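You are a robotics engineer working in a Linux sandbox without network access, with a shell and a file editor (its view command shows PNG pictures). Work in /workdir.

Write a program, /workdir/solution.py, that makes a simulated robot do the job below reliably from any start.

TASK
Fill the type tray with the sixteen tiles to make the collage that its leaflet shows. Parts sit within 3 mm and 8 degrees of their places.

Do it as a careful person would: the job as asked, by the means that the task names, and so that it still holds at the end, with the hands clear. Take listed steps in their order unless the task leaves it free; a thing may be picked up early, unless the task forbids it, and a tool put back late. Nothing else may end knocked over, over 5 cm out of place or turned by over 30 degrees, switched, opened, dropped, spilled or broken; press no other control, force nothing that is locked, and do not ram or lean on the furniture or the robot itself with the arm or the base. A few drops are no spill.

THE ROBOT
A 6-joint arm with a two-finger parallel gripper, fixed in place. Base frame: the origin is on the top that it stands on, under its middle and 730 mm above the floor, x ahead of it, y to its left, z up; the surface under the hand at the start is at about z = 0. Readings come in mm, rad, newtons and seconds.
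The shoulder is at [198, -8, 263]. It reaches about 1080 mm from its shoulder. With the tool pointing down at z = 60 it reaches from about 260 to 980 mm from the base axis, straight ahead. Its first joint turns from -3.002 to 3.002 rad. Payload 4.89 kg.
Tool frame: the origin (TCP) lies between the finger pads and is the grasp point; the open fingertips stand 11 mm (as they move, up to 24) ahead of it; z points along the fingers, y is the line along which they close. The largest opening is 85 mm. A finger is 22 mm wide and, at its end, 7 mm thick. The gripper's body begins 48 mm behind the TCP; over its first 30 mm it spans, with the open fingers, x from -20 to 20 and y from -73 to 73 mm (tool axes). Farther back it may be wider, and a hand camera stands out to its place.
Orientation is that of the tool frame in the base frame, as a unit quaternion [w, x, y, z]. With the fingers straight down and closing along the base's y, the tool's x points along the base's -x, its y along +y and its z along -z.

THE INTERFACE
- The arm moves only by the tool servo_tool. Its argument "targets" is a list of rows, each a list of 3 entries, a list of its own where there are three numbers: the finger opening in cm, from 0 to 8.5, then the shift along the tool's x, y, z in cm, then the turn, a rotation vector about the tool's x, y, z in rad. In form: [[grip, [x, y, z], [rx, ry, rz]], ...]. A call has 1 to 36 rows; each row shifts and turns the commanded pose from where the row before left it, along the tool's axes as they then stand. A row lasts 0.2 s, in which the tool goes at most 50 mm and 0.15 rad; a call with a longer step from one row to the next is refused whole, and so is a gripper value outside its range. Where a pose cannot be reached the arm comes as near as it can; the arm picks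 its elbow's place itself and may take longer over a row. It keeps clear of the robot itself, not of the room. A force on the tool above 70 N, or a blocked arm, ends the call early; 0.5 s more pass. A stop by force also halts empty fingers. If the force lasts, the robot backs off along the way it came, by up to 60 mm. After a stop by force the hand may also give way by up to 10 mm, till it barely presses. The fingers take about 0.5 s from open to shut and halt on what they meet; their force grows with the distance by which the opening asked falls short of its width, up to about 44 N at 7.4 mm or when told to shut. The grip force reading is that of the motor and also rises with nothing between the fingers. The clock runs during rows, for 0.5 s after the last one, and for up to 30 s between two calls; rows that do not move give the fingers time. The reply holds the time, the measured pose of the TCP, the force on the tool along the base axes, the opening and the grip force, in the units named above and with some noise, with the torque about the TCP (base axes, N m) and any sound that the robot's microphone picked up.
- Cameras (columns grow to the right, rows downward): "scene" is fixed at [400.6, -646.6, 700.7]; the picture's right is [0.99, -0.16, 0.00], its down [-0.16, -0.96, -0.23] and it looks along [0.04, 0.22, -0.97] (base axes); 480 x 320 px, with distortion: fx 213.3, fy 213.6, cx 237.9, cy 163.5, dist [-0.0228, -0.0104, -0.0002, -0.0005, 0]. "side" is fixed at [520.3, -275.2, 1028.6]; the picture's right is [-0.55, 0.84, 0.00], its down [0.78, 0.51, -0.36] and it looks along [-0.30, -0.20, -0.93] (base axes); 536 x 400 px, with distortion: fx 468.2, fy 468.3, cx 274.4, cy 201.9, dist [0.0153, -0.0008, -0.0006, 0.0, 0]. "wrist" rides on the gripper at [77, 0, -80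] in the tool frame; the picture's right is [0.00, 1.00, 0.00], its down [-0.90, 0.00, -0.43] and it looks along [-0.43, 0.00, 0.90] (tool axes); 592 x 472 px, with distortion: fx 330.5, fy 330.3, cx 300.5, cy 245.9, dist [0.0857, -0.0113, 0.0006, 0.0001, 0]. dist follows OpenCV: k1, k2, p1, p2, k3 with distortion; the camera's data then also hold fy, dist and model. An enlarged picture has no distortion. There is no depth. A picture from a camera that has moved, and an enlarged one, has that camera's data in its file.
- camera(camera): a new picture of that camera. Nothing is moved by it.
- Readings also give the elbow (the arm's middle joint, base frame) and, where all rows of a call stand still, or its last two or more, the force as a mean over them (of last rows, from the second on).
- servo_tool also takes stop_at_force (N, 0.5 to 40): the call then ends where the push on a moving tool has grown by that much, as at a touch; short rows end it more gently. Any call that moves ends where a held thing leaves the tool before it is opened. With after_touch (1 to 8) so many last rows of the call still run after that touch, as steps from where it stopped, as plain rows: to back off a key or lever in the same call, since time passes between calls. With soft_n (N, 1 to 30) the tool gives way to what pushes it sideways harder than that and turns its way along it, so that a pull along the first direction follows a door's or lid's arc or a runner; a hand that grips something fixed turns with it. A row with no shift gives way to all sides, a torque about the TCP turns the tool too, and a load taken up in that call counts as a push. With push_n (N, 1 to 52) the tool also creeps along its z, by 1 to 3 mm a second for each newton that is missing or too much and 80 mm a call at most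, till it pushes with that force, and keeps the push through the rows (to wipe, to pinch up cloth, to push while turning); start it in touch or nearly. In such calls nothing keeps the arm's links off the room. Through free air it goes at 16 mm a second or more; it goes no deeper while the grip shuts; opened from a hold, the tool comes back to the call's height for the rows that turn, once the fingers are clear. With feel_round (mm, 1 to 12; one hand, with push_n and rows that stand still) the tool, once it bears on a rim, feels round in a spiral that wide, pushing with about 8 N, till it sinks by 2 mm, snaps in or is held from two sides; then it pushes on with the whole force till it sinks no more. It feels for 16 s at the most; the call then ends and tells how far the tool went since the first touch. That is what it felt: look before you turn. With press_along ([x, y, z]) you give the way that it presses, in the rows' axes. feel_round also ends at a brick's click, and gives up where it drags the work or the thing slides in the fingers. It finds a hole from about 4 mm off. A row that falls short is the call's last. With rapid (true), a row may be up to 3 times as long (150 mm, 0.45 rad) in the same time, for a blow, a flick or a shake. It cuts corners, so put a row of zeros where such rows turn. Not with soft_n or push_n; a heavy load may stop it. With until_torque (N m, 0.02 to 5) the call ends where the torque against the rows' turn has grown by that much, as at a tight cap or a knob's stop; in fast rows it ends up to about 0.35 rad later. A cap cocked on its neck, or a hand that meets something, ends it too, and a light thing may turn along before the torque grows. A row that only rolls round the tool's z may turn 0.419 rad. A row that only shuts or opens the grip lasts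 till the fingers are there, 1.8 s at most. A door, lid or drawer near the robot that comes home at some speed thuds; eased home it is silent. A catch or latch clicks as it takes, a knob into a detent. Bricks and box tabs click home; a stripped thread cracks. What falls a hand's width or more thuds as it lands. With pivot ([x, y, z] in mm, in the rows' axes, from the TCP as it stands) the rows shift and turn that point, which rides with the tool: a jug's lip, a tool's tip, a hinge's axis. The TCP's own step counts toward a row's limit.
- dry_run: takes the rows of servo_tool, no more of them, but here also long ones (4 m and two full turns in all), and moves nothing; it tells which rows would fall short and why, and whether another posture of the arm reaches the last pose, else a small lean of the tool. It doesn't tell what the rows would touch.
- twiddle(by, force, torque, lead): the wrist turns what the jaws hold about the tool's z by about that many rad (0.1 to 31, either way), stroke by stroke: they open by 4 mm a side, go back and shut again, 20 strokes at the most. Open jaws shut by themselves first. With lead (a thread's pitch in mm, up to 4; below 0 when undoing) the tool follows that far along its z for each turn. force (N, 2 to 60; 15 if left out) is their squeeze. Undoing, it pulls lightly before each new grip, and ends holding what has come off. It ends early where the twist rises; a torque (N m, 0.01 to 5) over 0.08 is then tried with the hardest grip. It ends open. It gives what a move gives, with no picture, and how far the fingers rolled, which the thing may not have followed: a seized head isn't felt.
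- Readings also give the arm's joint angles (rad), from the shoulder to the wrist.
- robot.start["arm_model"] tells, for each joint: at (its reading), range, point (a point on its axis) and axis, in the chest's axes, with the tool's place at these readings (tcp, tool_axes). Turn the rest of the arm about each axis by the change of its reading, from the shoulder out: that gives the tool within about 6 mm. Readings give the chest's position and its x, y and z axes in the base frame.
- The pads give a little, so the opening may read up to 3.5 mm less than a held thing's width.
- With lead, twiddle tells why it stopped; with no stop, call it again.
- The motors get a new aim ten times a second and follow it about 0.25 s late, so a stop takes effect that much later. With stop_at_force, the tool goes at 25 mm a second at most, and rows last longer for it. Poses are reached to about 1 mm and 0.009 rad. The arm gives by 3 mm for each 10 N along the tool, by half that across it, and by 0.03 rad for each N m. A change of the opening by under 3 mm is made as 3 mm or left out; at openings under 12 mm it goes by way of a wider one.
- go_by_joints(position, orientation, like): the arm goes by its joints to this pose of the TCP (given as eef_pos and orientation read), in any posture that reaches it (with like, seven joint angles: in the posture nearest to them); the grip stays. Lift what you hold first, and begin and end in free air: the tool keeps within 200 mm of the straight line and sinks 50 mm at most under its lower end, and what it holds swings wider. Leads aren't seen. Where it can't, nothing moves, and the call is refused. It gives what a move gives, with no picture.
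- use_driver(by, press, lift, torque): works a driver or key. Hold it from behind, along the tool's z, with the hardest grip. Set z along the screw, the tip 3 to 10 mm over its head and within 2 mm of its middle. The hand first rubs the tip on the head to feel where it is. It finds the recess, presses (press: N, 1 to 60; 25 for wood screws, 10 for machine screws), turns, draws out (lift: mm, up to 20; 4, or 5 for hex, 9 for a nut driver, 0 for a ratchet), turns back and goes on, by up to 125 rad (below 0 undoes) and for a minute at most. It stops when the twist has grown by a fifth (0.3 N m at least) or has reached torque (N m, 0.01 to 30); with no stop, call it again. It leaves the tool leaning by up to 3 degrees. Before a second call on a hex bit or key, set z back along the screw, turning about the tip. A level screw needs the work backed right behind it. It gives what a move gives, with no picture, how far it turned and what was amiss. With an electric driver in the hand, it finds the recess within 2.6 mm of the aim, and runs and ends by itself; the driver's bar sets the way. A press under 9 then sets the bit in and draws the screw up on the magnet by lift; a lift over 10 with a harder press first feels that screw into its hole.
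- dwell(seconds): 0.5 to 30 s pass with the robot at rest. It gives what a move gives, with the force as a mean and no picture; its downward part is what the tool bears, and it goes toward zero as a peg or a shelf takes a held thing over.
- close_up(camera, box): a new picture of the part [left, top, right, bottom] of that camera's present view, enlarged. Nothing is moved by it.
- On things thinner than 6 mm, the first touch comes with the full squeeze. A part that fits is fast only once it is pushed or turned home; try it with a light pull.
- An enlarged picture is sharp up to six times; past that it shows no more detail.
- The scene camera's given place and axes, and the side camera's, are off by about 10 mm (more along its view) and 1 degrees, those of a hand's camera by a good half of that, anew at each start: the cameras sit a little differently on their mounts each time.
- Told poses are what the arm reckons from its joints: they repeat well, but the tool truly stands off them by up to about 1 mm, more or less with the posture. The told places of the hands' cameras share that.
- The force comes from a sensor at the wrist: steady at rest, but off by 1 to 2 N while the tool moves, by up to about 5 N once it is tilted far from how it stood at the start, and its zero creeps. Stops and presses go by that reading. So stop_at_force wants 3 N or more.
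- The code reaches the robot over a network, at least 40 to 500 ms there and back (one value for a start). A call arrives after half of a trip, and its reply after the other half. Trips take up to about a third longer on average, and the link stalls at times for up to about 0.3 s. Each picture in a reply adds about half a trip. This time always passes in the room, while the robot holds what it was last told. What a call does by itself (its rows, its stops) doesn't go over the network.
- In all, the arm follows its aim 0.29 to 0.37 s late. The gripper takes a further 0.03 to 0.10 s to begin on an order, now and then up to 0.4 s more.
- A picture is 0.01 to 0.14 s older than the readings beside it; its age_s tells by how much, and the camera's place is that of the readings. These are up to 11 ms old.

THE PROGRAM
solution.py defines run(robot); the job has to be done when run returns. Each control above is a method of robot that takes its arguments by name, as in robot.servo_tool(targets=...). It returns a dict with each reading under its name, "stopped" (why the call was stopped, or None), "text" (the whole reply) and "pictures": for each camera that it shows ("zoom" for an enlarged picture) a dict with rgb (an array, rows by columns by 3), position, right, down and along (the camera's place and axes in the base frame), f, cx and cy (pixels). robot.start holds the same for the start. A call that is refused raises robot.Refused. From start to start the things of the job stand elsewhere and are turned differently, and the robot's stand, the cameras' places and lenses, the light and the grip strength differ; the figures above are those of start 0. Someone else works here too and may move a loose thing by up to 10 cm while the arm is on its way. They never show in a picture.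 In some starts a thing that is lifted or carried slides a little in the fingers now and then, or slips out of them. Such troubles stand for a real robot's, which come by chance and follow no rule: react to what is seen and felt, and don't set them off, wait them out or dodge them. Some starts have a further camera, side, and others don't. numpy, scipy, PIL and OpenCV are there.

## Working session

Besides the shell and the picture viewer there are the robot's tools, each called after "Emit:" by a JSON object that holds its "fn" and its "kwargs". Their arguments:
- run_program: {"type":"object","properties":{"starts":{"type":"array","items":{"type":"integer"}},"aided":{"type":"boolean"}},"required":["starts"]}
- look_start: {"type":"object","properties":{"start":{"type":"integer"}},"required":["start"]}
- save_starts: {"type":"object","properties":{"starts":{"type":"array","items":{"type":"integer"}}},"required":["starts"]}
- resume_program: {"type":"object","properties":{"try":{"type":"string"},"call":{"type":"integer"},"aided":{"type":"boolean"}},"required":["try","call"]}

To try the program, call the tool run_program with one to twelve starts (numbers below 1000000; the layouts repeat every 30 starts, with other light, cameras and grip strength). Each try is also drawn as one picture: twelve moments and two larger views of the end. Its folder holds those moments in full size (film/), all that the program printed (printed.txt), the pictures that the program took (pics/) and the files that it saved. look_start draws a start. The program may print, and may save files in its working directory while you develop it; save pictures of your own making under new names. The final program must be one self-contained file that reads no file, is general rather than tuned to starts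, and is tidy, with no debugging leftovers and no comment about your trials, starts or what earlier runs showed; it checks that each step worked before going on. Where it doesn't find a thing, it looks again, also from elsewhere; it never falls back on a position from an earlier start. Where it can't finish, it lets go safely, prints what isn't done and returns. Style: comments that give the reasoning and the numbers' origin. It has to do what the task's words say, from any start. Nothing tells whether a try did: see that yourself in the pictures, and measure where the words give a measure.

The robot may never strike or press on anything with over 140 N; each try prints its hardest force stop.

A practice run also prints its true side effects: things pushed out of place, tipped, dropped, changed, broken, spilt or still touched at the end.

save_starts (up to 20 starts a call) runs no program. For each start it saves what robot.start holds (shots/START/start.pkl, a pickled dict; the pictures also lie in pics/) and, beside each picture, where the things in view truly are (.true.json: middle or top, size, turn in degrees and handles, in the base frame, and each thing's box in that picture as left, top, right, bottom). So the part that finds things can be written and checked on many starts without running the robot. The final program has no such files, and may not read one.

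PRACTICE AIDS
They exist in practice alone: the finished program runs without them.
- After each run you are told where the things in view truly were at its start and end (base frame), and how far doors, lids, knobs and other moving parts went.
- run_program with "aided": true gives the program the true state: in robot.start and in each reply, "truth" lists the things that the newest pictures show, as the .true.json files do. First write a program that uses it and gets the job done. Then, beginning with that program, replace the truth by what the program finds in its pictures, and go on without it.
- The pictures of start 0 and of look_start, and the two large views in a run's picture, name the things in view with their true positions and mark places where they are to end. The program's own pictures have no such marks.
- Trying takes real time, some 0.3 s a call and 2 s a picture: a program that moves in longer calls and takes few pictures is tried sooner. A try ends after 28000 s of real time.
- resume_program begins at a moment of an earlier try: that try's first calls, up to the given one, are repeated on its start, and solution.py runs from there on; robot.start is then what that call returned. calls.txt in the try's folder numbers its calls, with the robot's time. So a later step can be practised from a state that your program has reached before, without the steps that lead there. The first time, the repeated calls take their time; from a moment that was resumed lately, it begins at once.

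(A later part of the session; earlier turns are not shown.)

```bash
cd /workdir; ls; wc -l src/*.py; cat build.sh; cat ed.py; cat src_dev.py
```

```text
__pycache__
build.sh
cal0.py
cal0_0.5.pkl
cal0_0.pkl
chk.py
col0.py
devlib.py
ed.py
fing0.py
geo0.py
overview.py
pics
poses0.pkl
runs
rv.py
sheet.py
shots
solution.py
src
src_dev.py
start0
t_board.py
t_dbg.py
t_fail.py
t_seek.py
t_survey.py
v
vis0.py
x_first.py
  289 src/10_models.py
  406 src/20_vision.py
  250 src/25_room.py
  190 src/30_arm.py
  296 src/40_job.py
  348 src/50_job.py
 1779 total
#!/bin/bash
# build.sh dev [extra.py] | final
cd /workdir; cat src/*.py > solution.py
if [ "$1" = dev ]; then python - "$2" <<'P'
import sys
e=open(sys.argv[1]).read() if sys.argv[1] else ''
open('solution.py','a').write('\n_EXTRA = '+repr(e)+open('src_dev.py').read())
P
fi
python -m py_compile solution.py
def edit(path, pairs):
    path='/workdir/'+path; s=open(path).read()
    for a,b in pairs:
        if isinstance(a,tuple):
            i=s.index(a[0]); j=s.index(a[1],i) if a[1] else len(s); s=s[:i]+b+s[j:]
        else:
            assert s.count(a)==1,(path,a,s.count(a)); s=s.replace(a,b)
    open(path,'w').write(s)


# ======================= DEV WRAPPER (not part of the final file) =======================
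import pickle as _pk, time as _tm, traceback as _tb, os as _os
np.set_printoptions(precision=2, suppress=True, linewidth=200)
_LOG = open('log.txt', 'w'); _REC = []; _J = {}
def _log(*a): print(*a, file=_LOG, flush=True)
def _p(M):
    return 'None' if M is None else f"[{M[0,3]:.1f} {M[1,3]:.1f} {M[2,3]:.1f} y{np.arctan2(M[1,0],M[0,0])/DEG:.1f} t{min(tilt(M),np.pi-tilt(M) if M[2,2]<-.4 else 9)/DEG:.1f}]"
def _wrap(cls, name, fmt=None, pre=None):
    f = getattr(cls, name)
    def g(self, *a, **k):
        st = pre(self, *a, **k) if pre else None
        try: r = f(self, *a, **k)
        except (Upset, Stuck) as e:
            if not getattr(e, 'seen', 0): _log(f'!! {name}: {type(e).__name__} {e}'); e.seen = 1
            raise
        t = fmt(self, r, st, *a, **k) if fmt else str(r)
        if t: _log(f'{_J.get("t",0):.0f} {name} {t}')
        return r
    setattr(cls, name, g)
_read = Arm.read
def _rd(self, reply):
    _J['t'] = reply['time']; _J['f'] = np.array(reply['wrist_force'])
    if reply['stopped'] and 'as much as was asked' not in str(reply['stopped']): _log('   stopped:', str(reply['stopped'])[:150])
    return _read(self, reply)
Arm.read = _rd
_view = Robot.view
def _vw(self, point=None, radius=None):
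    v = _view(self, point, radius); _J['n'] = _J.get('n', 0) + 1
    import inspect
    who = inspect.stack()[1].function
    rec = dict(n=_J['n'], who=who, pic=dict(rgb=v.rgb, position=v.eye, right=v.pose[:3,0], down=v.pose[:3,1], along=v.pose[:3,2], f=v.focus[0], fy=v.focus[1], cx=v.centre[0]+.5, cy=v.centre[1]+.5, dist=v.lens),
               tool=self.arm.pose, mount=self.mount, white=self.white, opening=self.arm.opening, load=self.load and self.load.name, held=self.held, point=point, cur=_J.get('cur'),
               board=self.room.board, leaflet=self.room.leaflet, tray=self.room.tray, tiles={t.name: (t.pose, t.seated) for t in self.room.tiles})
    _os.makedirs('rec', exist_ok=True); _pk.dump(rec, open(f'rec/{_J["n"]:03d}.pkl', 'wb'))
    return v
Robot.view = _vw
_S = Sighting.__init__
_wrap(Arm, 'reaches', lambda s, r, st, poses: '' if r else 'NO ' + _p(poses[-1]))
_wrap(Robot, 'route', lambda s, r, st, goal: '' if r else 'NO ' + _p(goal))
_wrap(Robot, 'look_from', lambda s, r, st, point, *a, **k: '' if r else f'NO {point}')
_wrap(Scout, 'find_room', lambda s, r, st: f'board {_p(s.room.board)} leaflet {_p(inv(s.room.board)@s.room.leaflet)} tray {_p(s.room.tray)} white {s.white} mount {(inv(TOLD_MOUNT)@s.mount)[:3,3]} {turn_vector(inv(TOLD_MOUNT)@s.mount)*1000}')
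_wrap(Scout, 'calibrate_camera')
_wrap(Scout, 'track_tray', lambda s, r, st, v: f'#{_J["n"]} {r} {_p(s.room.tray)} sup {_J["sup"]:.2f}')
_ft = fit_tray
def fit_tray(*a):
    r = _ft(*a); _J['sup'] = r[1]
    if _J.get('cur') is None: _log('   fit_tray', _J['n'], _p(r[0]), round(r[1], 2))
    return r
_wrap(Scout, 'sight', lambda s, r, st, tile, *a: f'#{_J["n"]} {tile.name} q {r[0]:.2f} {_p(r[1])}')
_wrap(Scout, 'survey', lambda s, r, st, *a: 'missing ' + str([t.name for t in s.room.tiles if t.pose is None]) + (_pk.dump({t.name: t.pose for t in s.room.tiles}, open('survey.pkl', 'wb')) or '' if not _os.path.exists('survey.pkl') else ''))
_wrap(Scout, 'find_tile', lambda s, r, st, tile, *a: f'{tile.name} {_p(tile.pose)}')
def _Si(self, *a, **k): _S(self, *a, **k); _J.setdefault('ss', []).append(self)
Sighting.__init__ = _Si
def _q(s): return f'q{s.quality:.2f}(s{s.support:.2f} b{s.base:.2f} t{s.top:.2f} x{s.spill:.2f})'
def _clr(*a, **k): _J['ss'] = []
def _d(a, b): d = inv(a) @ b; return f'{d[:3,3]} {turn_vector(d)/DEG}'
_wrap(Handler, 'approach', lambda s, r, st, tile, picks: 'None' if r is None else f'{tile.name} ang {r.angle} pitch {r.pitch} base {r.on_base:d}{r.shallow:d} spare {s.arm.asked-r.width:.0f} lean {lean(s.arm.pose)/DEG:.0f}')
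_wrap(Handler, 'take', lambda s, r, st, tile, g: f'{r} ' + (f'w {s.width:.1f} open {s.arm.opening:.1f}' if r else ''))
_wrap(Handler, 'measure_load', lambda s, r, st: f'#{_J["n"]} {r} {_q(_J["ss"][0])} ' + (f'best {max(x.quality for x in _J["ss"]):.2f} ' if len(_J["ss"]) > 1 else '') + f'd {_d(st, s.held)}', lambda s: _clr() or s.held)
def _rel(s): return _d(s.room.tray @ s.load.seat, s.arm.pose @ s.held)
def _dep(s, r, st): _J.setdefault('dep', []).append(round(r, 1)); return ''
_wrap(Handler, 'depth', _dep)
_wrap(Handler, 'lower_in', lambda s, r, st: f'{r} first {_J["dep"][0]} {_rel(s)} F {_J["f"]}', lambda s: _J.update(dep=[]))
_wrap(Job, 'sits', lambda s, r, st, tile, v: f'#{_J["n"]} {tile.name} {r} {_q(_J["ss"][0])} {_d(s.room.tray@tile.seat, _J["ss"][0].pose)[:22]} ' + (str([round(float(x.support+x.base+x.top), 2) for x in _J["ss"]]) if len(_J["ss"]) > 1 else ''), _clr)
_wrap(Handler, 'set_down', lambda s, r, st: f'{st.name} {_p(st.pose)}', lambda s: s.load)
_ERR = open('err.txt', 'w'); _fo = Arm.follow
def _follow(self, poses, **k):
    r = _fo(self, poses, **k); print(int(r), len(poses), *(self.pose - poses[-1])[:3, 3].round(2), *(turn_vector(self.pose @ inv(poses[-1])) / DEG).round(2), file=_ERR, flush=True); return r
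Arm.follow = _follow
def _pre_fit(s, tile): _J['cur'] = tile.name; _log('==', tile.name, _p(tile.pose))
_wrap(Job, 'fit_in', lambda s, r, st, tile: f'{tile.name} seated={tile.seated}', _pre_fit)
exec(_EXTRA)
_run = run
def run(robot):
    t0 = _tm.time()
    try: _run(robot)
    except Exception: _log(_tb.format_exc()); print(_tb.format_exc()[-600:])
    print(f'real {_tm.time()-t0:.0f}s cpu {_tm.process_time():.0f}s robot {_J["t"]:.0f}s pics {_J.get("n")}')
```

```bash
cd /workdir; cat src/0*.py src/10_models.py
```

```text
"""Fill the type tray with its sixteen tiles, as the leaflet shows them.

The tiles lie flush in pockets with half a millimetre of play a side, so each is
held by its ornament and lined up by sight:

1. The fixed cameras tell roughly where the work board is. The hand camera is then
   calibrated on the tray, and surveys the board, the leaflet and the tiles.
2. Tile by tile, in the leaflet's order, the hand looks closely, grips, measures
   tile and pocket from one spot above the tray, lowers the tile by feel, lets go
   and looks whether it sits.
3. A tile that lies on its side, or cannot be reached in a way that also suits its
   pocket, is first stood upright on a free spot. One that is gone is sought anew.

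Lengths are in mm and angles in rad. A pose is a 4 x 4 matrix.
"""
import copy
import functools
import heapq
import itertools

import cv2
import numpy as np
from numpy.linalg import inv, norm
from scipy.optimize import least_squares
from scipy.spatial import ConvexHull
from scipy.spatial.transform import Rotation

# ---------------------------------------------------------------------- geometry

X, Y, Z = np.eye(3)
DEG = np.pi / 180


def turn(vector):
    """The rotation matrix of a rotation vector."""
    return cv2.Rodrigues(np.asarray(vector, float))[0]


def turn_vector(matrix):
    """The rotation vector of a rotation matrix or of a pose."""
    return Rotation.from_matrix(matrix[:3, :3]).as_rotvec()


def pose_of(place=(0, 0, 0), axes=np.eye(3)):
    pose = np.eye(4)
    pose[:3, :3], pose[:3, 3] = axes, place
    return pose


def spun(vector):
    """The pose that only turns, by a rotation vector."""
    return pose_of(axes=turn(vector))


def nudge(six):
    """The pose of a shift and a rotation vector, given as six numbers."""
    return pose_of(six[:3], turn(six[3:]))


def shifted(pose, by):
    """A pose moved along the base axes."""
    return pose_of(by) @ pose


def apply(pose, points):
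    return points @ pose[:3, :3].T + pose[:3, 3]


def unit(vectors):
    return vectors / (norm(vectors, axis=-1, keepdims=True) + 1e-12)


def gap(a, b):
    """The distance and the angle between two poses."""
    return norm(a[:3, 3] - b[:3, 3]), norm(turn_vector(inv(a) @ b))


def tilt(pose):
    """How far a pose's z stands off the vertical."""
    return np.arccos(np.clip(pose[2, 2], -1, 1))


def grid(*ranges):
    return np.stack(np.meshgrid(*ranges, indexing="ij"), -1).reshape(-1, len(ranges)).astype(float)


def box(width, depth, low, high):
    """The corners of a box that is centred on the z axis."""
    return grid((-width / 2, width / 2), (-depth / 2, depth / 2), (low, high))


def polar(radius, angle):
    return radius * np.cos(angle), radius * np.sin(angle)


def prism(outline, low, high):
    return np.array([(x, y, z) for x, y in outline for z in (low, high)])


def lathe(*profile):
    """Points on a body of revolution about z, from pairs of radius and height."""
    return np.array([(*polar(r, a * DEG), z) for r, z in profile for a in range(0, 360, 12)])


# ------------------------------------------------------------ the things of the job

# Colours as log(red / green), log(blue / green) and log brightness, each less that
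# of the white work board. Measured like this they don't depend on light or camera.
COLOURS = {
    "board": (0.0, 0.0, -0.1), "table": (-0.16, -0.105, -0.55), "tray": (0.22, -0.19, -0.9),
    "teal": (-0.67, -0.03, -0.7), "cream": (0.04, -0.115, -0.2), "red": (0.86, -0.06, -1.0),
    "blue": (-0.29, 0.37, -0.85), "black": (-0.02, -0.01, -1.5), "pink": (0.27, 0.0, -0.3),
    "yellow": (0.21, -0.72, -0.45), "green": (-0.16, -0.28, -0.55), "brass": (0.23, -0.77, -0.9),
    "wood": (0.2, -0.35, -0.5), "ivory": (0.03, -0.075, -0.15), "steel": (-0.02, -0.02, -0.4),
    "copper": (0.54, -0.5, -0.8), "azure": (-0.43, 0.48, -0.75),
}
BACKGROUND = ("board", "table", "tray")

# The leaflet's steps 2 to 4: the rows from the back of the tray to its handle, each
# with its depth and its tiles from left to right with their pockets' widths.
COLLAGE = (
    (44, (("teal cog", 44), ("cream cork", 30), ("red domino", 58), ("blue thimble", 30),
          ("black star", 44))),
    (32, (("pink knob", 32), ("yellow bobbin", 50), ("black finial", 32), ("green reel", 32),
          ("cream die", 24), ("teal nut", 32))),
    (40, (("blue domino", 56), ("red thimble", 28), ("cream cog", 40), ("yellow knob", 28),
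          ("pink bobbin", 54))),
)
ORNAMENT_COLOURS = {
    "teal cog": "brass", "cream cog": "copper", "blue thimble": "steel", "red thimble": "brass",
    "pink knob": "ivory", "yellow knob": "azure",
}

# Sizes of the things themselves, measured in enlarged pictures and by touch. The
# tray's frame lies in the middle of its rim, with x to the right and y away from the
# handle; a tile's frame lies in the middle of its underside, turned as in the leaflet.
TRAY_SIZE, HANDLE_SIZE = (250, 152), (54, 19)
TRAY_HEIGHT, TRAY_FRAME, DIVIDER, POCKET_DEPTH = 25, 14, 4, 10
TILE_THICKNESS, TILE_PLAY, EDGE_RADIUS = 12, 1.0, 0.4
BOARD_SIZE, BOARD_TOP, WALL_GAP = (738, 327), 12, 215
RIM = BOARD_TOP + TRAY_HEIGHT
LEAFLET_SIZE, LEAFLET_LEAN, LEAFLET_STAND = (420, 297), 17.5 * DEG, 195


def ornament(name):
    """An ornament's convex parts as (points, colour), the directions in which the
    jaws can close on it (degrees from the tile's x) and the fingertips' height."""
    kind, own, top = name.split()[1], ORNAMENT_COLOURS.get(name), TILE_THICKNESS
    any_way, square = range(0, 180, 15), (0, 90)
    if kind == "cog":  # held by the hub, above the teeth
        return [(lathe((13, top), (13, 16)), own),
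                (lathe((7, 16), (7, 27.3), (6.3, 28)), own)], any_way, 18.5
    if kind == "cork":
        return [(lathe((7.9, top), (9.5, 32.5)), "wood")], any_way, 16
    if kind == "domino":
        return [(box(39.6, 19.6, top, 26), "ivory")], square, 15
    if kind == "thimble":
        return [(lathe((9.5, top), (9.5, 14.5)), own),
                (lathe((9, 14.5), (7.7, 30), (6, 33)), own)], any_way, 16.5
    if kind == "star":  # one pad on a point, the other on the two points opposite
        arms = [((0, 0), polar(6.6, a - 36 * DEG), polar(12.4, a), polar(6.6, a + 36 * DEG))
                for a in np.arange(90, 450, 72) * DEG]
        return [(prism(arm, top, 27), "brass") for arm in arms], range(18, 180, 36), 15
    if kind == "knob":
        return [(lathe((7.5, top), (5, 19)), own),
                (lathe((5, 19), (11.5, 20.5), (11.5, 27.7), (9, 32)), own)], any_way, 16
    if kind == "bobbin":  # lies along x
        spool = (((8.75, -17), (8.75, -13.5), "wood"), ((8.3, -13.5), (8.3, 13.5), "azure"),
                 ((8.75, 13.5), (8.75, 17), "wood"))
        return [(lathe(a, b)[:, [2, 0, 1]] + 21.6 * Z, c) for a, b, c in spool], square, 15
    if kind == "finial":
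        return [(lathe((8.8, top), (8.8, 21.5), (5, 24.5)), "brass"),
                (lathe((5, 24.5), (8, 29.5), (6, 34.4), (0.5, 39)), "brass")], any_way, 15
    if kind == "reel":
        return [(lathe((10, top), (10, 15)), "wood"), (lathe((9.3, 15), (9.3, 31.5)), "red"),
                (lathe((10, 31.5), (10, 34.5)), "wood")], any_way, 16
    if kind == "die":
        return [(box(16.6, 16.6, top, 29.3), "red")], square, 15
    hexagon = [polar(11.55, a * DEG) for a in range(30, 390, 60)]
    return [(prism(hexagon, top, 27), "copper")], (0, 60, 120), 15


class Tile:
    """A tile's shape, its seat in the tray and what is known of its whereabouts."""

    def __init__(self, name, pocket):
        x, y, width, depth = pocket
        self.name, self.pocket = name, pocket
        self.size = np.array([width - TILE_PLAY, depth - TILE_PLAY, TILE_THICKNESS])
        self.seat = pose_of((x, y, -POCKET_DEPTH))
        parts, self.jaw_angles, self.tip_height = ornament(name)
        self.parts = [(box(*self.size[:2], 0, TILE_THICKNESS), name.split()[0])] + parts
        self.points = np.vstack([points for points, _ in self.parts])
        self.height = self.points[:, 2].max()
        self.middle = Z * self.height * 0.4
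        self.radius = norm(self.points - self.middle, axis=1).max()
        # In how many ways the base fits its pocket, and how many of them look like
        # the leaflet: the star must point away from the handle, the nut's corners too.
        self.fits = 4 if width == depth else 2
        self.symmetry = {"star": 1, "nut": 2}.get(name.split()[1], self.fits)
        self.pose = None
        self.seated = False

    def alike(self):
        """The turns about its own z that leave the tile looking the same."""
        return [spun(Z * 2 * np.pi * k / self.symmetry) for k in range(self.symmetry)]

    def nearest(self, pose, other, ways=None):
        """The one of a pose's look-alikes, or of so many turns of it, that is nearest another."""
        ways = ways or self.symmetry
        return min((pose @ spun(Z * 2 * np.pi * k / ways) for k in range(ways)),
                   key=lambda turned: gap(turned, other)[1])

    def sunk(self):
        """The tile as it shows when it is down in a pocket."""
        tile = copy.copy(self)
        base = box(*self.size[:2], POCKET_DEPTH - 0.8, TILE_THICKNESS)  # a little shows in the gap
        tile.parts = [(base, self.parts[0][1])] + self.parts[1:]
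        tile.points = np.vstack([points for points, _ in tile.parts])
        return tile

    def centre(self, pose=None):
        return apply(self.pose if pose is None else pose, self.middle)


def make_tiles():
    """The tiles in the order of the leaflet's parts lists: row by row, right to left."""
    tiles, back = [], TRAY_SIZE[1] / 2 - TRAY_FRAME
    for depth, row in COLLAGE:
        right = TRAY_SIZE[0] / 2 - TRAY_FRAME
        for name, width in reversed(row):
            tiles.append(Tile(name, (right - width / 2, back - depth / 2, width, depth)))
            right -= width + DIVIDER
        back -= depth + DIVIDER
    return tiles


# ---------------------------------------------------------------------- the hand

# The hand camera as it is told in the tool's frame; its true place is calibrated.
TOLD_MOUNT = pose_of((77, 0, -80), np.array([Y, -unit(np.array([0.903, 0, 0.43])),
                                             unit(np.array([-0.43, 0, 0.903]))]).T)
WIDE_OPEN = 85


def tip_reach(opening):
    """How far the fingertips stand ahead of the TCP: 11 mm open, 24 mm shut."""
    return 24.2 - 13.4 * (opening / WIDE_OPEN) ** 2.35


def finger_boxes(opening):
    """The fingers as boxes (lowest and highest corner) in the tool's frame: the thin
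    end, the thicker shank and the knuckle, as the hand camera shows them."""
    tip, inner = tip_reach(opening), opening / 2
    one = (((-11, inner, tip - 10), (11, inner + 7, tip)),
           ((-11, inner, tip - 42), (11, inner + 12.5, tip - 10)),
           ((-19, inner, -48), (19, min(inner + 38, 73), tip - 42)))
    other = [((x0, -y1, z0), (x1, -y0, z1)) for (x0, y0, z0), (x1, y1, z1) in one]
    return np.array([*one, *other])


def skin(low, high, spacing):
    """Points all over the faces of a box."""
    points = grid(*(np.linspace(a, b, int((b - a) / spacing) + 2) for a, b in zip(low, high)))
    return points[(np.isclose(points, low) | np.isclose(points, high)).any(axis=1)]


# The gripper's body, the wrist behind it, and the camera with its bracket.
HAND_BODY = np.vstack([skin((-20, -62, -78), (20, 62, -48), 18),
                       lathe(*((42, z) for z in range(-190, -77, 28)))[::2],
                       skin((40, -24, -118), (100, 24, -66), 18)])


def balls(points, radius):
    return np.column_stack([points, np.full(len(points), radius)])


def hand_balls(opening):
    """Balls all over the hand, in the tool's frame. Where they lie far apart or the
    shape is unsure, their radius makes up for it."""
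    fingers = [balls(skin(low, high, 4), 0) if high[2] > -12 else balls(skin(low, high, 12), 3)
               for low, high in finger_boxes(opening)]
    return np.vstack([*fingers, balls(HAND_BODY, 8)])


def moved(pose, some_balls):
    return np.column_stack([apply(pose, some_balls[:, :3]), some_balls[:, 3]])

cat: 'src/0*.py': No such file or directory
```

```bash
cd /workdir; cat src/20_vision.py
```

```text
# ---------------------------------------------------------------------- pictures


def log_colour(rgb):
    logs = np.log(rgb.astype(np.float32) + 4)
    red, green, blue = logs[..., 0], logs[..., 1], logs[..., 2]
    return np.stack([red - green, blue - green, (red + green + blue) / 3], -1)


def sample(image, pixels):
    """An image's values at these pixels (an array of rows of pairs); 0 outside it."""
    pixels = np.clip(pixels, -99, 9999).astype(np.float32)
    return cv2.remap(image, pixels[..., 0], pixels[..., 1], cv2.INTER_LINEAR)


def paint(image, pixels, value):
    """Fill the convex hull of these pixels, which are kept to a sixteenth."""
    corners = np.round(np.clip(pixels, -4000, 4000) * 16).astype(np.int32)
    cv2.fillConvexPoly(image, cv2.convexHull(corners), value, shift=4)


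class View:
    """A picture together with its camera's pose and lens."""

    def __init__(self, picture, pose=None, white=None):
        self.rgb = picture["rgb"]
        self.shape = self.rgb.shape[:2]
        axes = np.array([picture["right"], picture["down"], picture["along"]]).T
        self.pose = pose_of(picture["position"], axes) if pose is None else pose
        self.focus = np.array([picture["f"], picture.get("fy", picture["f"])])
        self.centre = np.array([picture["cx"], picture["cy"]]) - 0.5  # told from the pixels' edge
        self.lens = np.array(picture.get("dist", np.zeros(5)), float)
        self.white = white
        self.open = np.ones(self.shape, np.uint8)  # where nothing known is in the way
        # The square root evens out the grain between dark and bright things.
        self.tones = cv2.GaussianBlur(np.sqrt(self.rgb.astype(np.float32) + 8), (0, 0), 0.7)
        self.colours = log_colour(cv2.resize(cv2.blur(self.rgb, (2, 2), anchor=(0, 0)), None,
                                             fx=0.5, fy=0.5, interpolation=cv2.INTER_NEAREST))
        self.known = {}

    @property
    def eye(self):
        return self.pose[:3, 3]

    def project(self, points):
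        """The pixels of points in the base frame; far outside if they are not ahead."""
        local = (points - self.eye) @ self.pose[:3, :3]
        depth = np.maximum(local[..., 2], 1)
        x, y = np.clip(local[..., 0] / depth, -2, 2), np.clip(local[..., 1] / depth, -2, 2)
        k1, k2, p1, p2, _ = self.lens
        r2 = np.minimum(x * x + y * y, 2.5)
        radial = 1 + r2 * (k1 + r2 * k2)
        bent = np.stack([x * radial + 2 * p1 * x * y + p2 * (r2 + 2 * x * x),
                         y * radial + 2 * p2 * x * y + p1 * (r2 + 2 * y * y)], -1)
        return bent * self.focus + self.centre

    def on_level(self, pixel, height):
        """The point at this height that a pixel of an enlarged picture shows."""
        ray = self.pose[:3, :3] @ np.append((pixel - self.centre) / self.focus, 1)
        return self.eye + ray * (height - self.eye[2]) / ray[2]

    def scale(self, point):
        """Pixels to the millimetre at a point."""
        return self.focus[0] / max((point - self.eye) @ self.pose[:3, 2], 1)

    def sees(self, points):
        return sample(self.open, self.project(points)[None])[0] > 0

    def cover(self, points, margin=0.0):
        """Mark a convex thing as being in the way, with a margin round it."""
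        mask = np.zeros(self.shape, np.uint8)
        paint(mask, self.project(points), 1)
        size = 2 * int(margin * self.scale(points.mean(axis=0))) + 1
        self.open[cv2.dilate(mask, np.ones((size, size), np.uint8)) > 0] = 0

    def likeness(self, colour):
        """How well each pixel matches a colour, from 0 to 1, at half the resolution.

        Shade changes the brightness a lot and the hue hardly; sheen brightens a colour
        and pales it. Dark pixels are noisier, and black mirrors what is beside it.
        """
        if colour not in self.known:
            hue, level = np.array(COLOURS[colour][:2], np.float32), COLOURS[colour][2]
            seen = self.colours - self.white.astype(np.float32)
            strength, bright = float(norm(hue)), seen[..., 2] - level
            palest = {"ivory": 0.0, "cream": np.clip(1.1 - 2 * bright, 0.3, 0.8)}.get(
                colour, 0.45 if strength > 0.25 else 0.8)
            share = np.clip(seen[..., :2] @ hue / (strength ** 2 + 1e-6), palest, 1.2)
            spread = 0.02 + 0.08 * strength + 1.0 * np.exp(-self.colours[..., 2])
            spread += 0.04 * (colour == "black") * (bright < 0)
            off = ((seen[..., :2] - share[..., None] * hue) ** 2).sum(-1) / spread ** 2
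            off += (np.maximum(bright - 0.35, 0) / 0.2) ** 2 * (colour in ("black", "tray"))
            off += (np.minimum(bright + 0.7, 0) / 0.25) ** 2 * (colour != "black")
            self.known[colour] = np.exp(-off / 2).astype(np.float16)
        return self.known[colour].astype(np.float32)

    def evidence(self, colour):
        """1 where only this colour matches, 0 where the background does too, else -1."""
        rivals = np.max([self.likeness(c) for c in BACKGROUND if c != colour], axis=0)
        votes = self.likeness(colour) * (2 - rivals) - 1
        return votes * self.open[::2, ::2][:votes.shape[0], :votes.shape[1]]

    def votes(self, colour, pixels):
        return sample(self.evidence(colour), (pixels - 0.5) / 2)

    def not_green(self, points):
        """-1 where the view shows the green table at these points, else 1; 0 if unseen.
        A camera's colour cast trades red against blue and leaves this measure alone."""
        pixels = self.project(points)
        green = -sample(self.colours, (pixels - 0.5) / 2)[..., :2].mean(axis=-1)
        return np.clip((0.075 - green) / 0.04, -1, 1) * sample(self.open, pixels)


# ------------------------------------------------------- fitting shapes to pictures


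class Edges:
    """Points on a thing's edges, in its own frame.

    Each has the edge's direction, a direction that points out of the thing, the
    colour just inside (None along a crease) and a weight.
    """

    def __init__(self):
        self.rows = []

    def add_line(self, start, end, outward, colour, weight=1.0, spacing=2.0, margin=0.0):
        length = norm(end - start)
        along = (end - start) / (length + 1e-9)
        count = max(1, round((length - 2 * margin) / spacing))
        for k in range(count):
            point = start + along * (margin + (length - 2 * margin) * (k + 0.5) / count)
            self.rows.append((point, along, outward, colour, weight * min(1, length / spacing)))

    def add_rectangle(self, centre, width, depth, colour, outward=1, weight=1.0):
        for out, along, reach, length in ((X, Y, width, depth), (-X, Y, width, depth),
                                          (Y, X, depth, width), (-Y, X, depth, width)):
            middle = centre + out * reach / 2
            self.add_line(middle - along * length / 2, middle + along * length / 2,
                          out * outward, colour, weight, spacing=4, margin=2)

    def keep(self, test):
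        """Keep the points for which test(points, outward directions) holds."""
        if self.rows:
            points, _, outward, _, _ = self.arrays()
            self.rows = list(itertools.compress(self.rows, test(points, outward)))
        return self

    def arrays(self):
        return [np.array(column) for column in zip(*self.rows)]


def find_edges(view, pose, edges, reach, by_colour):
    """Seek each edge point within `reach` across its edge, in one picture.

    by_colour finds where the inner colour ends, which is sure but rough; else the
    steepest change is taken, to a fraction of a pixel. Returns the points, the normals
    of the planes through the eye and the edges found, the weights, and which were found.
    """
    points, along, outward, colours, weights = edges.arrays()
    points, along, outward = apply(pose, points), along @ pose[:3, :3].T, outward @ pose[:3, :3].T
    across = unit(np.cross(along, points - view.eye))
    across *= np.sign((across * outward).sum(1, keepdims=True) + 1e-9)
    pixel = 1 / view.scale(points.mean(axis=0))
    reach = max(reach, 2 * pixel)
    step = max(pixel / 2, reach / 14)
    offsets = np.arange(-int(reach / step) - 3, int(reach / step) + 4) * step
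    lines = points[:, None] + across[:, None] * offsets[:, None]
    pixels = view.project(lines)
    seen = (sample(view.open, pixels[:, [0, len(offsets) // 2, -1]]) > 0).all(axis=1)
    if by_colour:
        strength = np.zeros(pixels.shape[:2], np.float32)
        for colour in set(colours) - {None}:
            votes = view.votes(colour, pixels[colours == colour])
            votes -= votes.mean(axis=1, keepdims=True)
            strength[colours == colour] = (votes.cumsum(axis=1) - votes / 2) / len(offsets)
        strength, least = strength[:, 1:-1], 0.06
    else:
        side = (view.project(points + along * max(pixel * 1.5, 0.3)) - view.project(points))[:, None]
        tones = sum(sample(view.tones, pixels + side * k) for k in (-1, -0.5, 0, 0.5, 1)) / 5
        strength, least = norm(tones[:, 2:] - tones[:, :-2], axis=2), 0.12
    offsets = offsets[1:-1]
    best = (strength * np.exp(-0.5 * (offsets / reach) ** 2))[:, 1:-1].argmax(axis=1) + 1
    before, peak, after = (strength[np.arange(len(best)), best + k] for k in (-1, 0, 1))
    found = seen & (peak > least) & (peak >= before) & (peak >= after)
    offset = offsets[best] + step * np.clip(
        (before - after) / (2 * (before - 2 * peak + after) - 1e-9), -1, 1)
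    normals = unit(np.cross(along, points + across * offset[:, None] - view.eye))
    return points, normals, weights * seen, found


def align(view, pose, outline, stages, stiffness=None):
    """Move a pose until the thing's edges lie on those in the picture.

    outline(view, pose) gives the Edges; stages lists (reach, by_colour); stiffness
    ties the six degrees of freedom, along the thing's axes, to the first pose.
    Returns the pose and the share of the visible edges that were found in place.
    """
    first, support = pose, 0.0
    stiffness = np.array([0.01] * 3 + [3] * 3 if stiffness is None else stiffness, float)
    for reach, by_colour in stages:
        edges = outline(view, pose)
        if len(edges.rows) < 12:
            return pose, 0.0
        points, normals, weights, found = find_edges(view, pose, edges, reach, by_colour)
        own = apply(inv(pose), points)
        pixel = 1 / view.scale(points.mean(axis=0))
        for tolerance in np.maximum(reach * np.array([0.6, 0.4, 0.25, 0.15]), 0.6 * pixel):
            misses = ((apply(pose, own) - view.eye) * normals).sum(axis=1)
            local = normals @ pose[:3, :3]
            slopes = np.hstack([local, np.cross(own, local)])
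            trust = weights * found / (1 + (misses / tolerance) ** 2) ** 2
            drift = np.append((inv(first) @ pose)[:3, 3], turn_vector(inv(first) @ pose))
            pose = pose @ nudge(-np.linalg.solve(
                slopes.T * trust @ slopes + np.diag(stiffness),
                slopes.T @ (trust * misses) + stiffness * drift))
        misses = ((apply(pose, own) - view.eye) * normals).sum(axis=1)
        in_place = found & (np.abs(misses) < max(0.35, 0.8 * pixel))
        support = (weights * in_place).sum() / max(weights.sum(), 15)
    return pose, support


# ------------------------------------------------------------------ seeing a tile


def back_to_front(tile, eye):
    """The tile's parts in painting order for an eye given in the tile's frame. They
    are stacked along z, or lie side by side at one height."""
    middles = [(points.min(axis=0) + points.max(axis=0)) / 2 for points, _ in tile.parts]
    return sorted(range(len(middles)), reverse=True,
                  key=lambda k: (round(abs(middles[k][2] - eye[2])), norm(middles[k] - eye)))


def draw_tile(tile, view, pose, zoom, border=4):
    """A small picture of the tile, `zoom` times the view's scale, that holds each
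    part's number (-1 off the tile); and the view's pixel at its top left corner."""
    pixels = view.project(apply(pose, tile.points))
    corner = pixels.min(axis=0) - border / zoom
    width, height = ((pixels.max(axis=0) - corner) * zoom + border + 1).astype(int)
    labels = np.full((height, width), -1, np.int16)
    parts = np.split((pixels - corner) * zoom, np.cumsum([len(p) for p, _ in tile.parts]))
    for k in back_to_front(tile, apply(inv(pose), view.eye)):
        paint(labels, parts[k], k)
    return labels, corner


def tile_edges(tile, view, pose):
    """The outlines of a tile's parts and the creases of its base that the view sees."""
    eye = apply(inv(pose), view.eye)
    zoom = 4 / view.scale(tile.centre(pose))
    labels, corner = draw_tile(tile, view, pose, zoom)
    order = back_to_front(tile, eye)
    rank = np.append(np.argsort(order), -1)
    names = np.array([colour for _, colour in tile.parts] + [""])

    def label_at(points):
        spots = np.round((view.project(apply(pose, points)) - corner) * zoom).astype(int)
        return labels[tuple(np.clip(spots[:, ::-1], 0, np.array(labels.shape) - 1).T)]

    found = Edges()
    for k, (points, colour) in enumerate(tile.parts):
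        edges = Edges()
        if k == 0:
            add_base_edges(edges, tile, eye)
        else:
            hull = cv2.convexHull(view.project(apply(pose, points)).astype(np.float32),
                                  returnPoints=False)[:, 0]
            for a, b in zip(points[hull], points[np.roll(hull, -1)]):
                out = unit(np.cross(b - a, eye - a))
                edges.add_line(a, b, out * np.sign(out @ (a - points.mean(axis=0))), colour, 0.3)

        def visible(spots, outward):
            beyond = label_at(spots + outward * 0.8)
            return (label_at(spots - outward * 0.6) == k) & (
                (beyond == k) | (rank[beyond] < rank[k]) & (names[beyond] != colour))

        found.rows += edges.keep(visible).rows
    return found


def add_base_edges(edges, tile, eye):
    """The twelve edges of the base are rounded: an outline lies where the line of
    sight touches the rounding, a crease half way round it."""
    corners, colour = tile.parts[0]
    middle, half = corners.mean(axis=0), np.ptp(corners, axis=0) / 2 - EDGE_RADIUS
    for axis, sign_a, sign_b in itertools.product(range(3), (-1, 1), (-1, 1)):
        along, a, b = np.roll(np.eye(3), -axis, axis=0) * [[1], [sign_a], [sign_b]]
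        spot = middle + (a + b) * half
        sight = unit(eye - spot)
        facing = sorted([sight @ a, sight @ b])
        if facing[1] < 0 or 0 < facing[0] < 0.12:  # hidden, or too near an outline to tell
            continue
        out = unit(a + b) if facing[0] > 0 else unit(np.cross(along, sight))
        out = out * np.sign(out @ (a + b))
        spot = spot + out * EDGE_RADIUS
        edges.add_line(spot - along * half, spot + along * half, out,
                       None if facing[0] > 0 else colour, margin=0.7)


def colour_match(tile, view, pose):
    """How well the colours agree, from 0 to 1, on the base and on the ornament; and how
    much of the base's colour goes on 1.5 to 4 mm past the outline, as on a larger thing."""
    zoom = 2 / view.scale(tile.centre(pose))
    labels, corner = draw_tile(tile, view, pose, zoom, border=9)
    rows, columns = np.indices(labels.shape)
    pixels = np.dstack([columns, rows]) / zoom + corner
    seen = sample(view.open, pixels) > 0
    match = np.zeros(labels.shape)
    for k, (_, colour) in enumerate(tile.parts):
        match += (labels == k) * sample(view.likeness(colour), (pixels - 0.5) / 2)
    # A part that is hardly seen counts as half a match.
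    base, top = ((match[part & seen].sum() + 20) / ((part & seen).sum() + 40)
                 for part in (labels == 0, labels > 0))
    away = cv2.distanceTransform((labels < 0).astype(np.uint8), cv2.DIST_L2, 3)
    ring = seen & (away > 3) & (away < 8)
    return base, top, (view.votes(tile.parts[0][1], pixels)[ring] > 0.3).sum() / (ring.sum() + 40)


class Sighting:
    """A tile's pose as fitted to a picture, and how much it can be believed."""

    def __init__(self, tile, view, pose, stages, stiffness=None):
        self.pose, self.support = align(view, pose, lambda *at: tile_edges(tile, *at),
                                        stages, stiffness)
        self.shown = view.sees(apply(self.pose, tile.points)).mean()
        self.base, self.top, self.spill = colour_match(tile, view, self.pose)
        self.quality = (self.support * np.sqrt(self.base) * min(1.0, self.top + 0.35)
                        * max(0.0, 1 - 1.5 * self.spill))


ROUGH = ((6, True), (4, True), (2.5, True), (1.5, False), (1, False))
FINE = ((1.5, False), (0.8, False), (0.5, False))


def attitudes(tile):
    """The ways a tile can lie, 15 degrees apart: upright, aslant on an edge or
    another thing, on a side or tipped onto its ornament, and upside down."""
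    spins = [turn(Z * a * DEG) for a in range(0, 360 // tile.fits, 15)]
    leans = [turn(np.append(polar(24 * DEG, a * DEG), 0)) for a in range(0, 360, 60)]
    upright = [lean @ spin for lean in [np.eye(3), *leans] for spin in spins]
    fallen = [turn(Z * heading * DEG) @ turn(X * angle * DEG) @ turn(Z * side * DEG)
              for heading in range(0, 360, 15) for angle in (65, 95, 118)
              for side in range(0, 360 // tile.fits, 90)]
    return upright + fallen + [spin @ turn(X * np.pi) for spin in spins]


def match_tile(tile, view, centre, spread, options):
    """Slide the tile's picture, in each of these attitudes, over the view's colour
    evidence within `spread` of a centre. Returns the poses found, best first."""
    zoom = 0.7 / view.scale(centre)  # 0.7 pixels to the mm resolve the narrowest rims
    half = int((1.25 * tile.radius + spread) * 0.7) + 6
    origin = view.project(centre) - half / zoom
    rows, columns = np.indices((2 * half, 2 * half))
    pixels = np.dstack([columns, rows]) / zoom + origin
    names = np.array([colour for _, colour in tile.parts] + [""])
    blur = max(0.3, 0.2 / zoom)
    votes = {colour: sample(cv2.GaussianBlur(view.evidence(colour), (0, 0), blur), (pixels - 0.5) / 2)
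             for colour in names[:-1]}
    found = []
    for axes in options:
        pose = pose_of(centre - axes @ tile.middle, axes)
        labels, corner = draw_tile(tile, view, pose, zoom)
        if max(labels.shape) >= 2 * half:
            continue
        scores = sum(cv2.matchTemplate(image, (names[labels] == colour).astype(np.float32),
                                       cv2.TM_CCORR) for colour, image in votes.items())
        _, score, _, spot = cv2.minMaxLoc(scores)
        pixel = view.project(centre) + origin + np.array(spot) / zoom - corner
        found.append((score, shifted(pose, view.on_level(pixel, centre[2]) - centre)))
    return [pose for _, pose in sorted(found, key=lambda pair: -pair[0])]


def seek_tile(tile, view, centre, spread, options=None, tries=5):
    """The best Sighting of a tile near a centre, in any of these attitudes."""
    unlike = []
    for pose in match_tile(tile, view, centre, spread, options or attitudes(tile)):
        if all(gap(pose @ spin, other)[1] > 28 * DEG for other in unlike for spin in tile.alike()):
            unlike.append(pose)
            if len(unlike) == tries:
                break
    best = max((Sighting(tile, view, pose, ROUGH) for pose in unlike), key=lambda s: s.quality)
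    # The base alone doesn't tell which way a star or a nut points.
    ways = [best.pose @ spun(Z * 2 * np.pi * k / tile.fits) for k in range(tile.fits // tile.symmetry)]
    return max((Sighting(tile, view, pose, FINE) for pose in ways), key=lambda s: s.support + s.base + s.top)


def likely_spots(tile, view, count=2):
    """Where a view shows the most of a tile's base colour next to its ornament's."""
    size = view.scale(view.on_level(np.array(view.shape[::-1]) / 2, 30)) / 2

    def amount(colours, window):
        votes = np.max([view.evidence(colour) for colour in colours], axis=0)
        votes = cv2.erode(np.clip(votes + 0.3, 0, 1) * (votes != 0), np.ones((2, 2), np.uint8))
        return cv2.GaussianBlur(votes, (0, 0), window * size)

    base = amount([tile.parts[0][1]], 12)
    score = np.minimum(base, 0.3) * (amount({c for _, c in tile.parts[1:]}, 9) + 0.08) + base * 0.01
    spots = []
    for _ in range(count):
        _, _, _, spot = cv2.minMaxLoc(score)
        if base[spot[::-1]] > 0.05:
            spots.append((score[spot[::-1]], view.on_level(np.array(spot) * 2.0, 26)))
        cv2.circle(score, spot, int(32 * size), 0, -1)
    return spots
```

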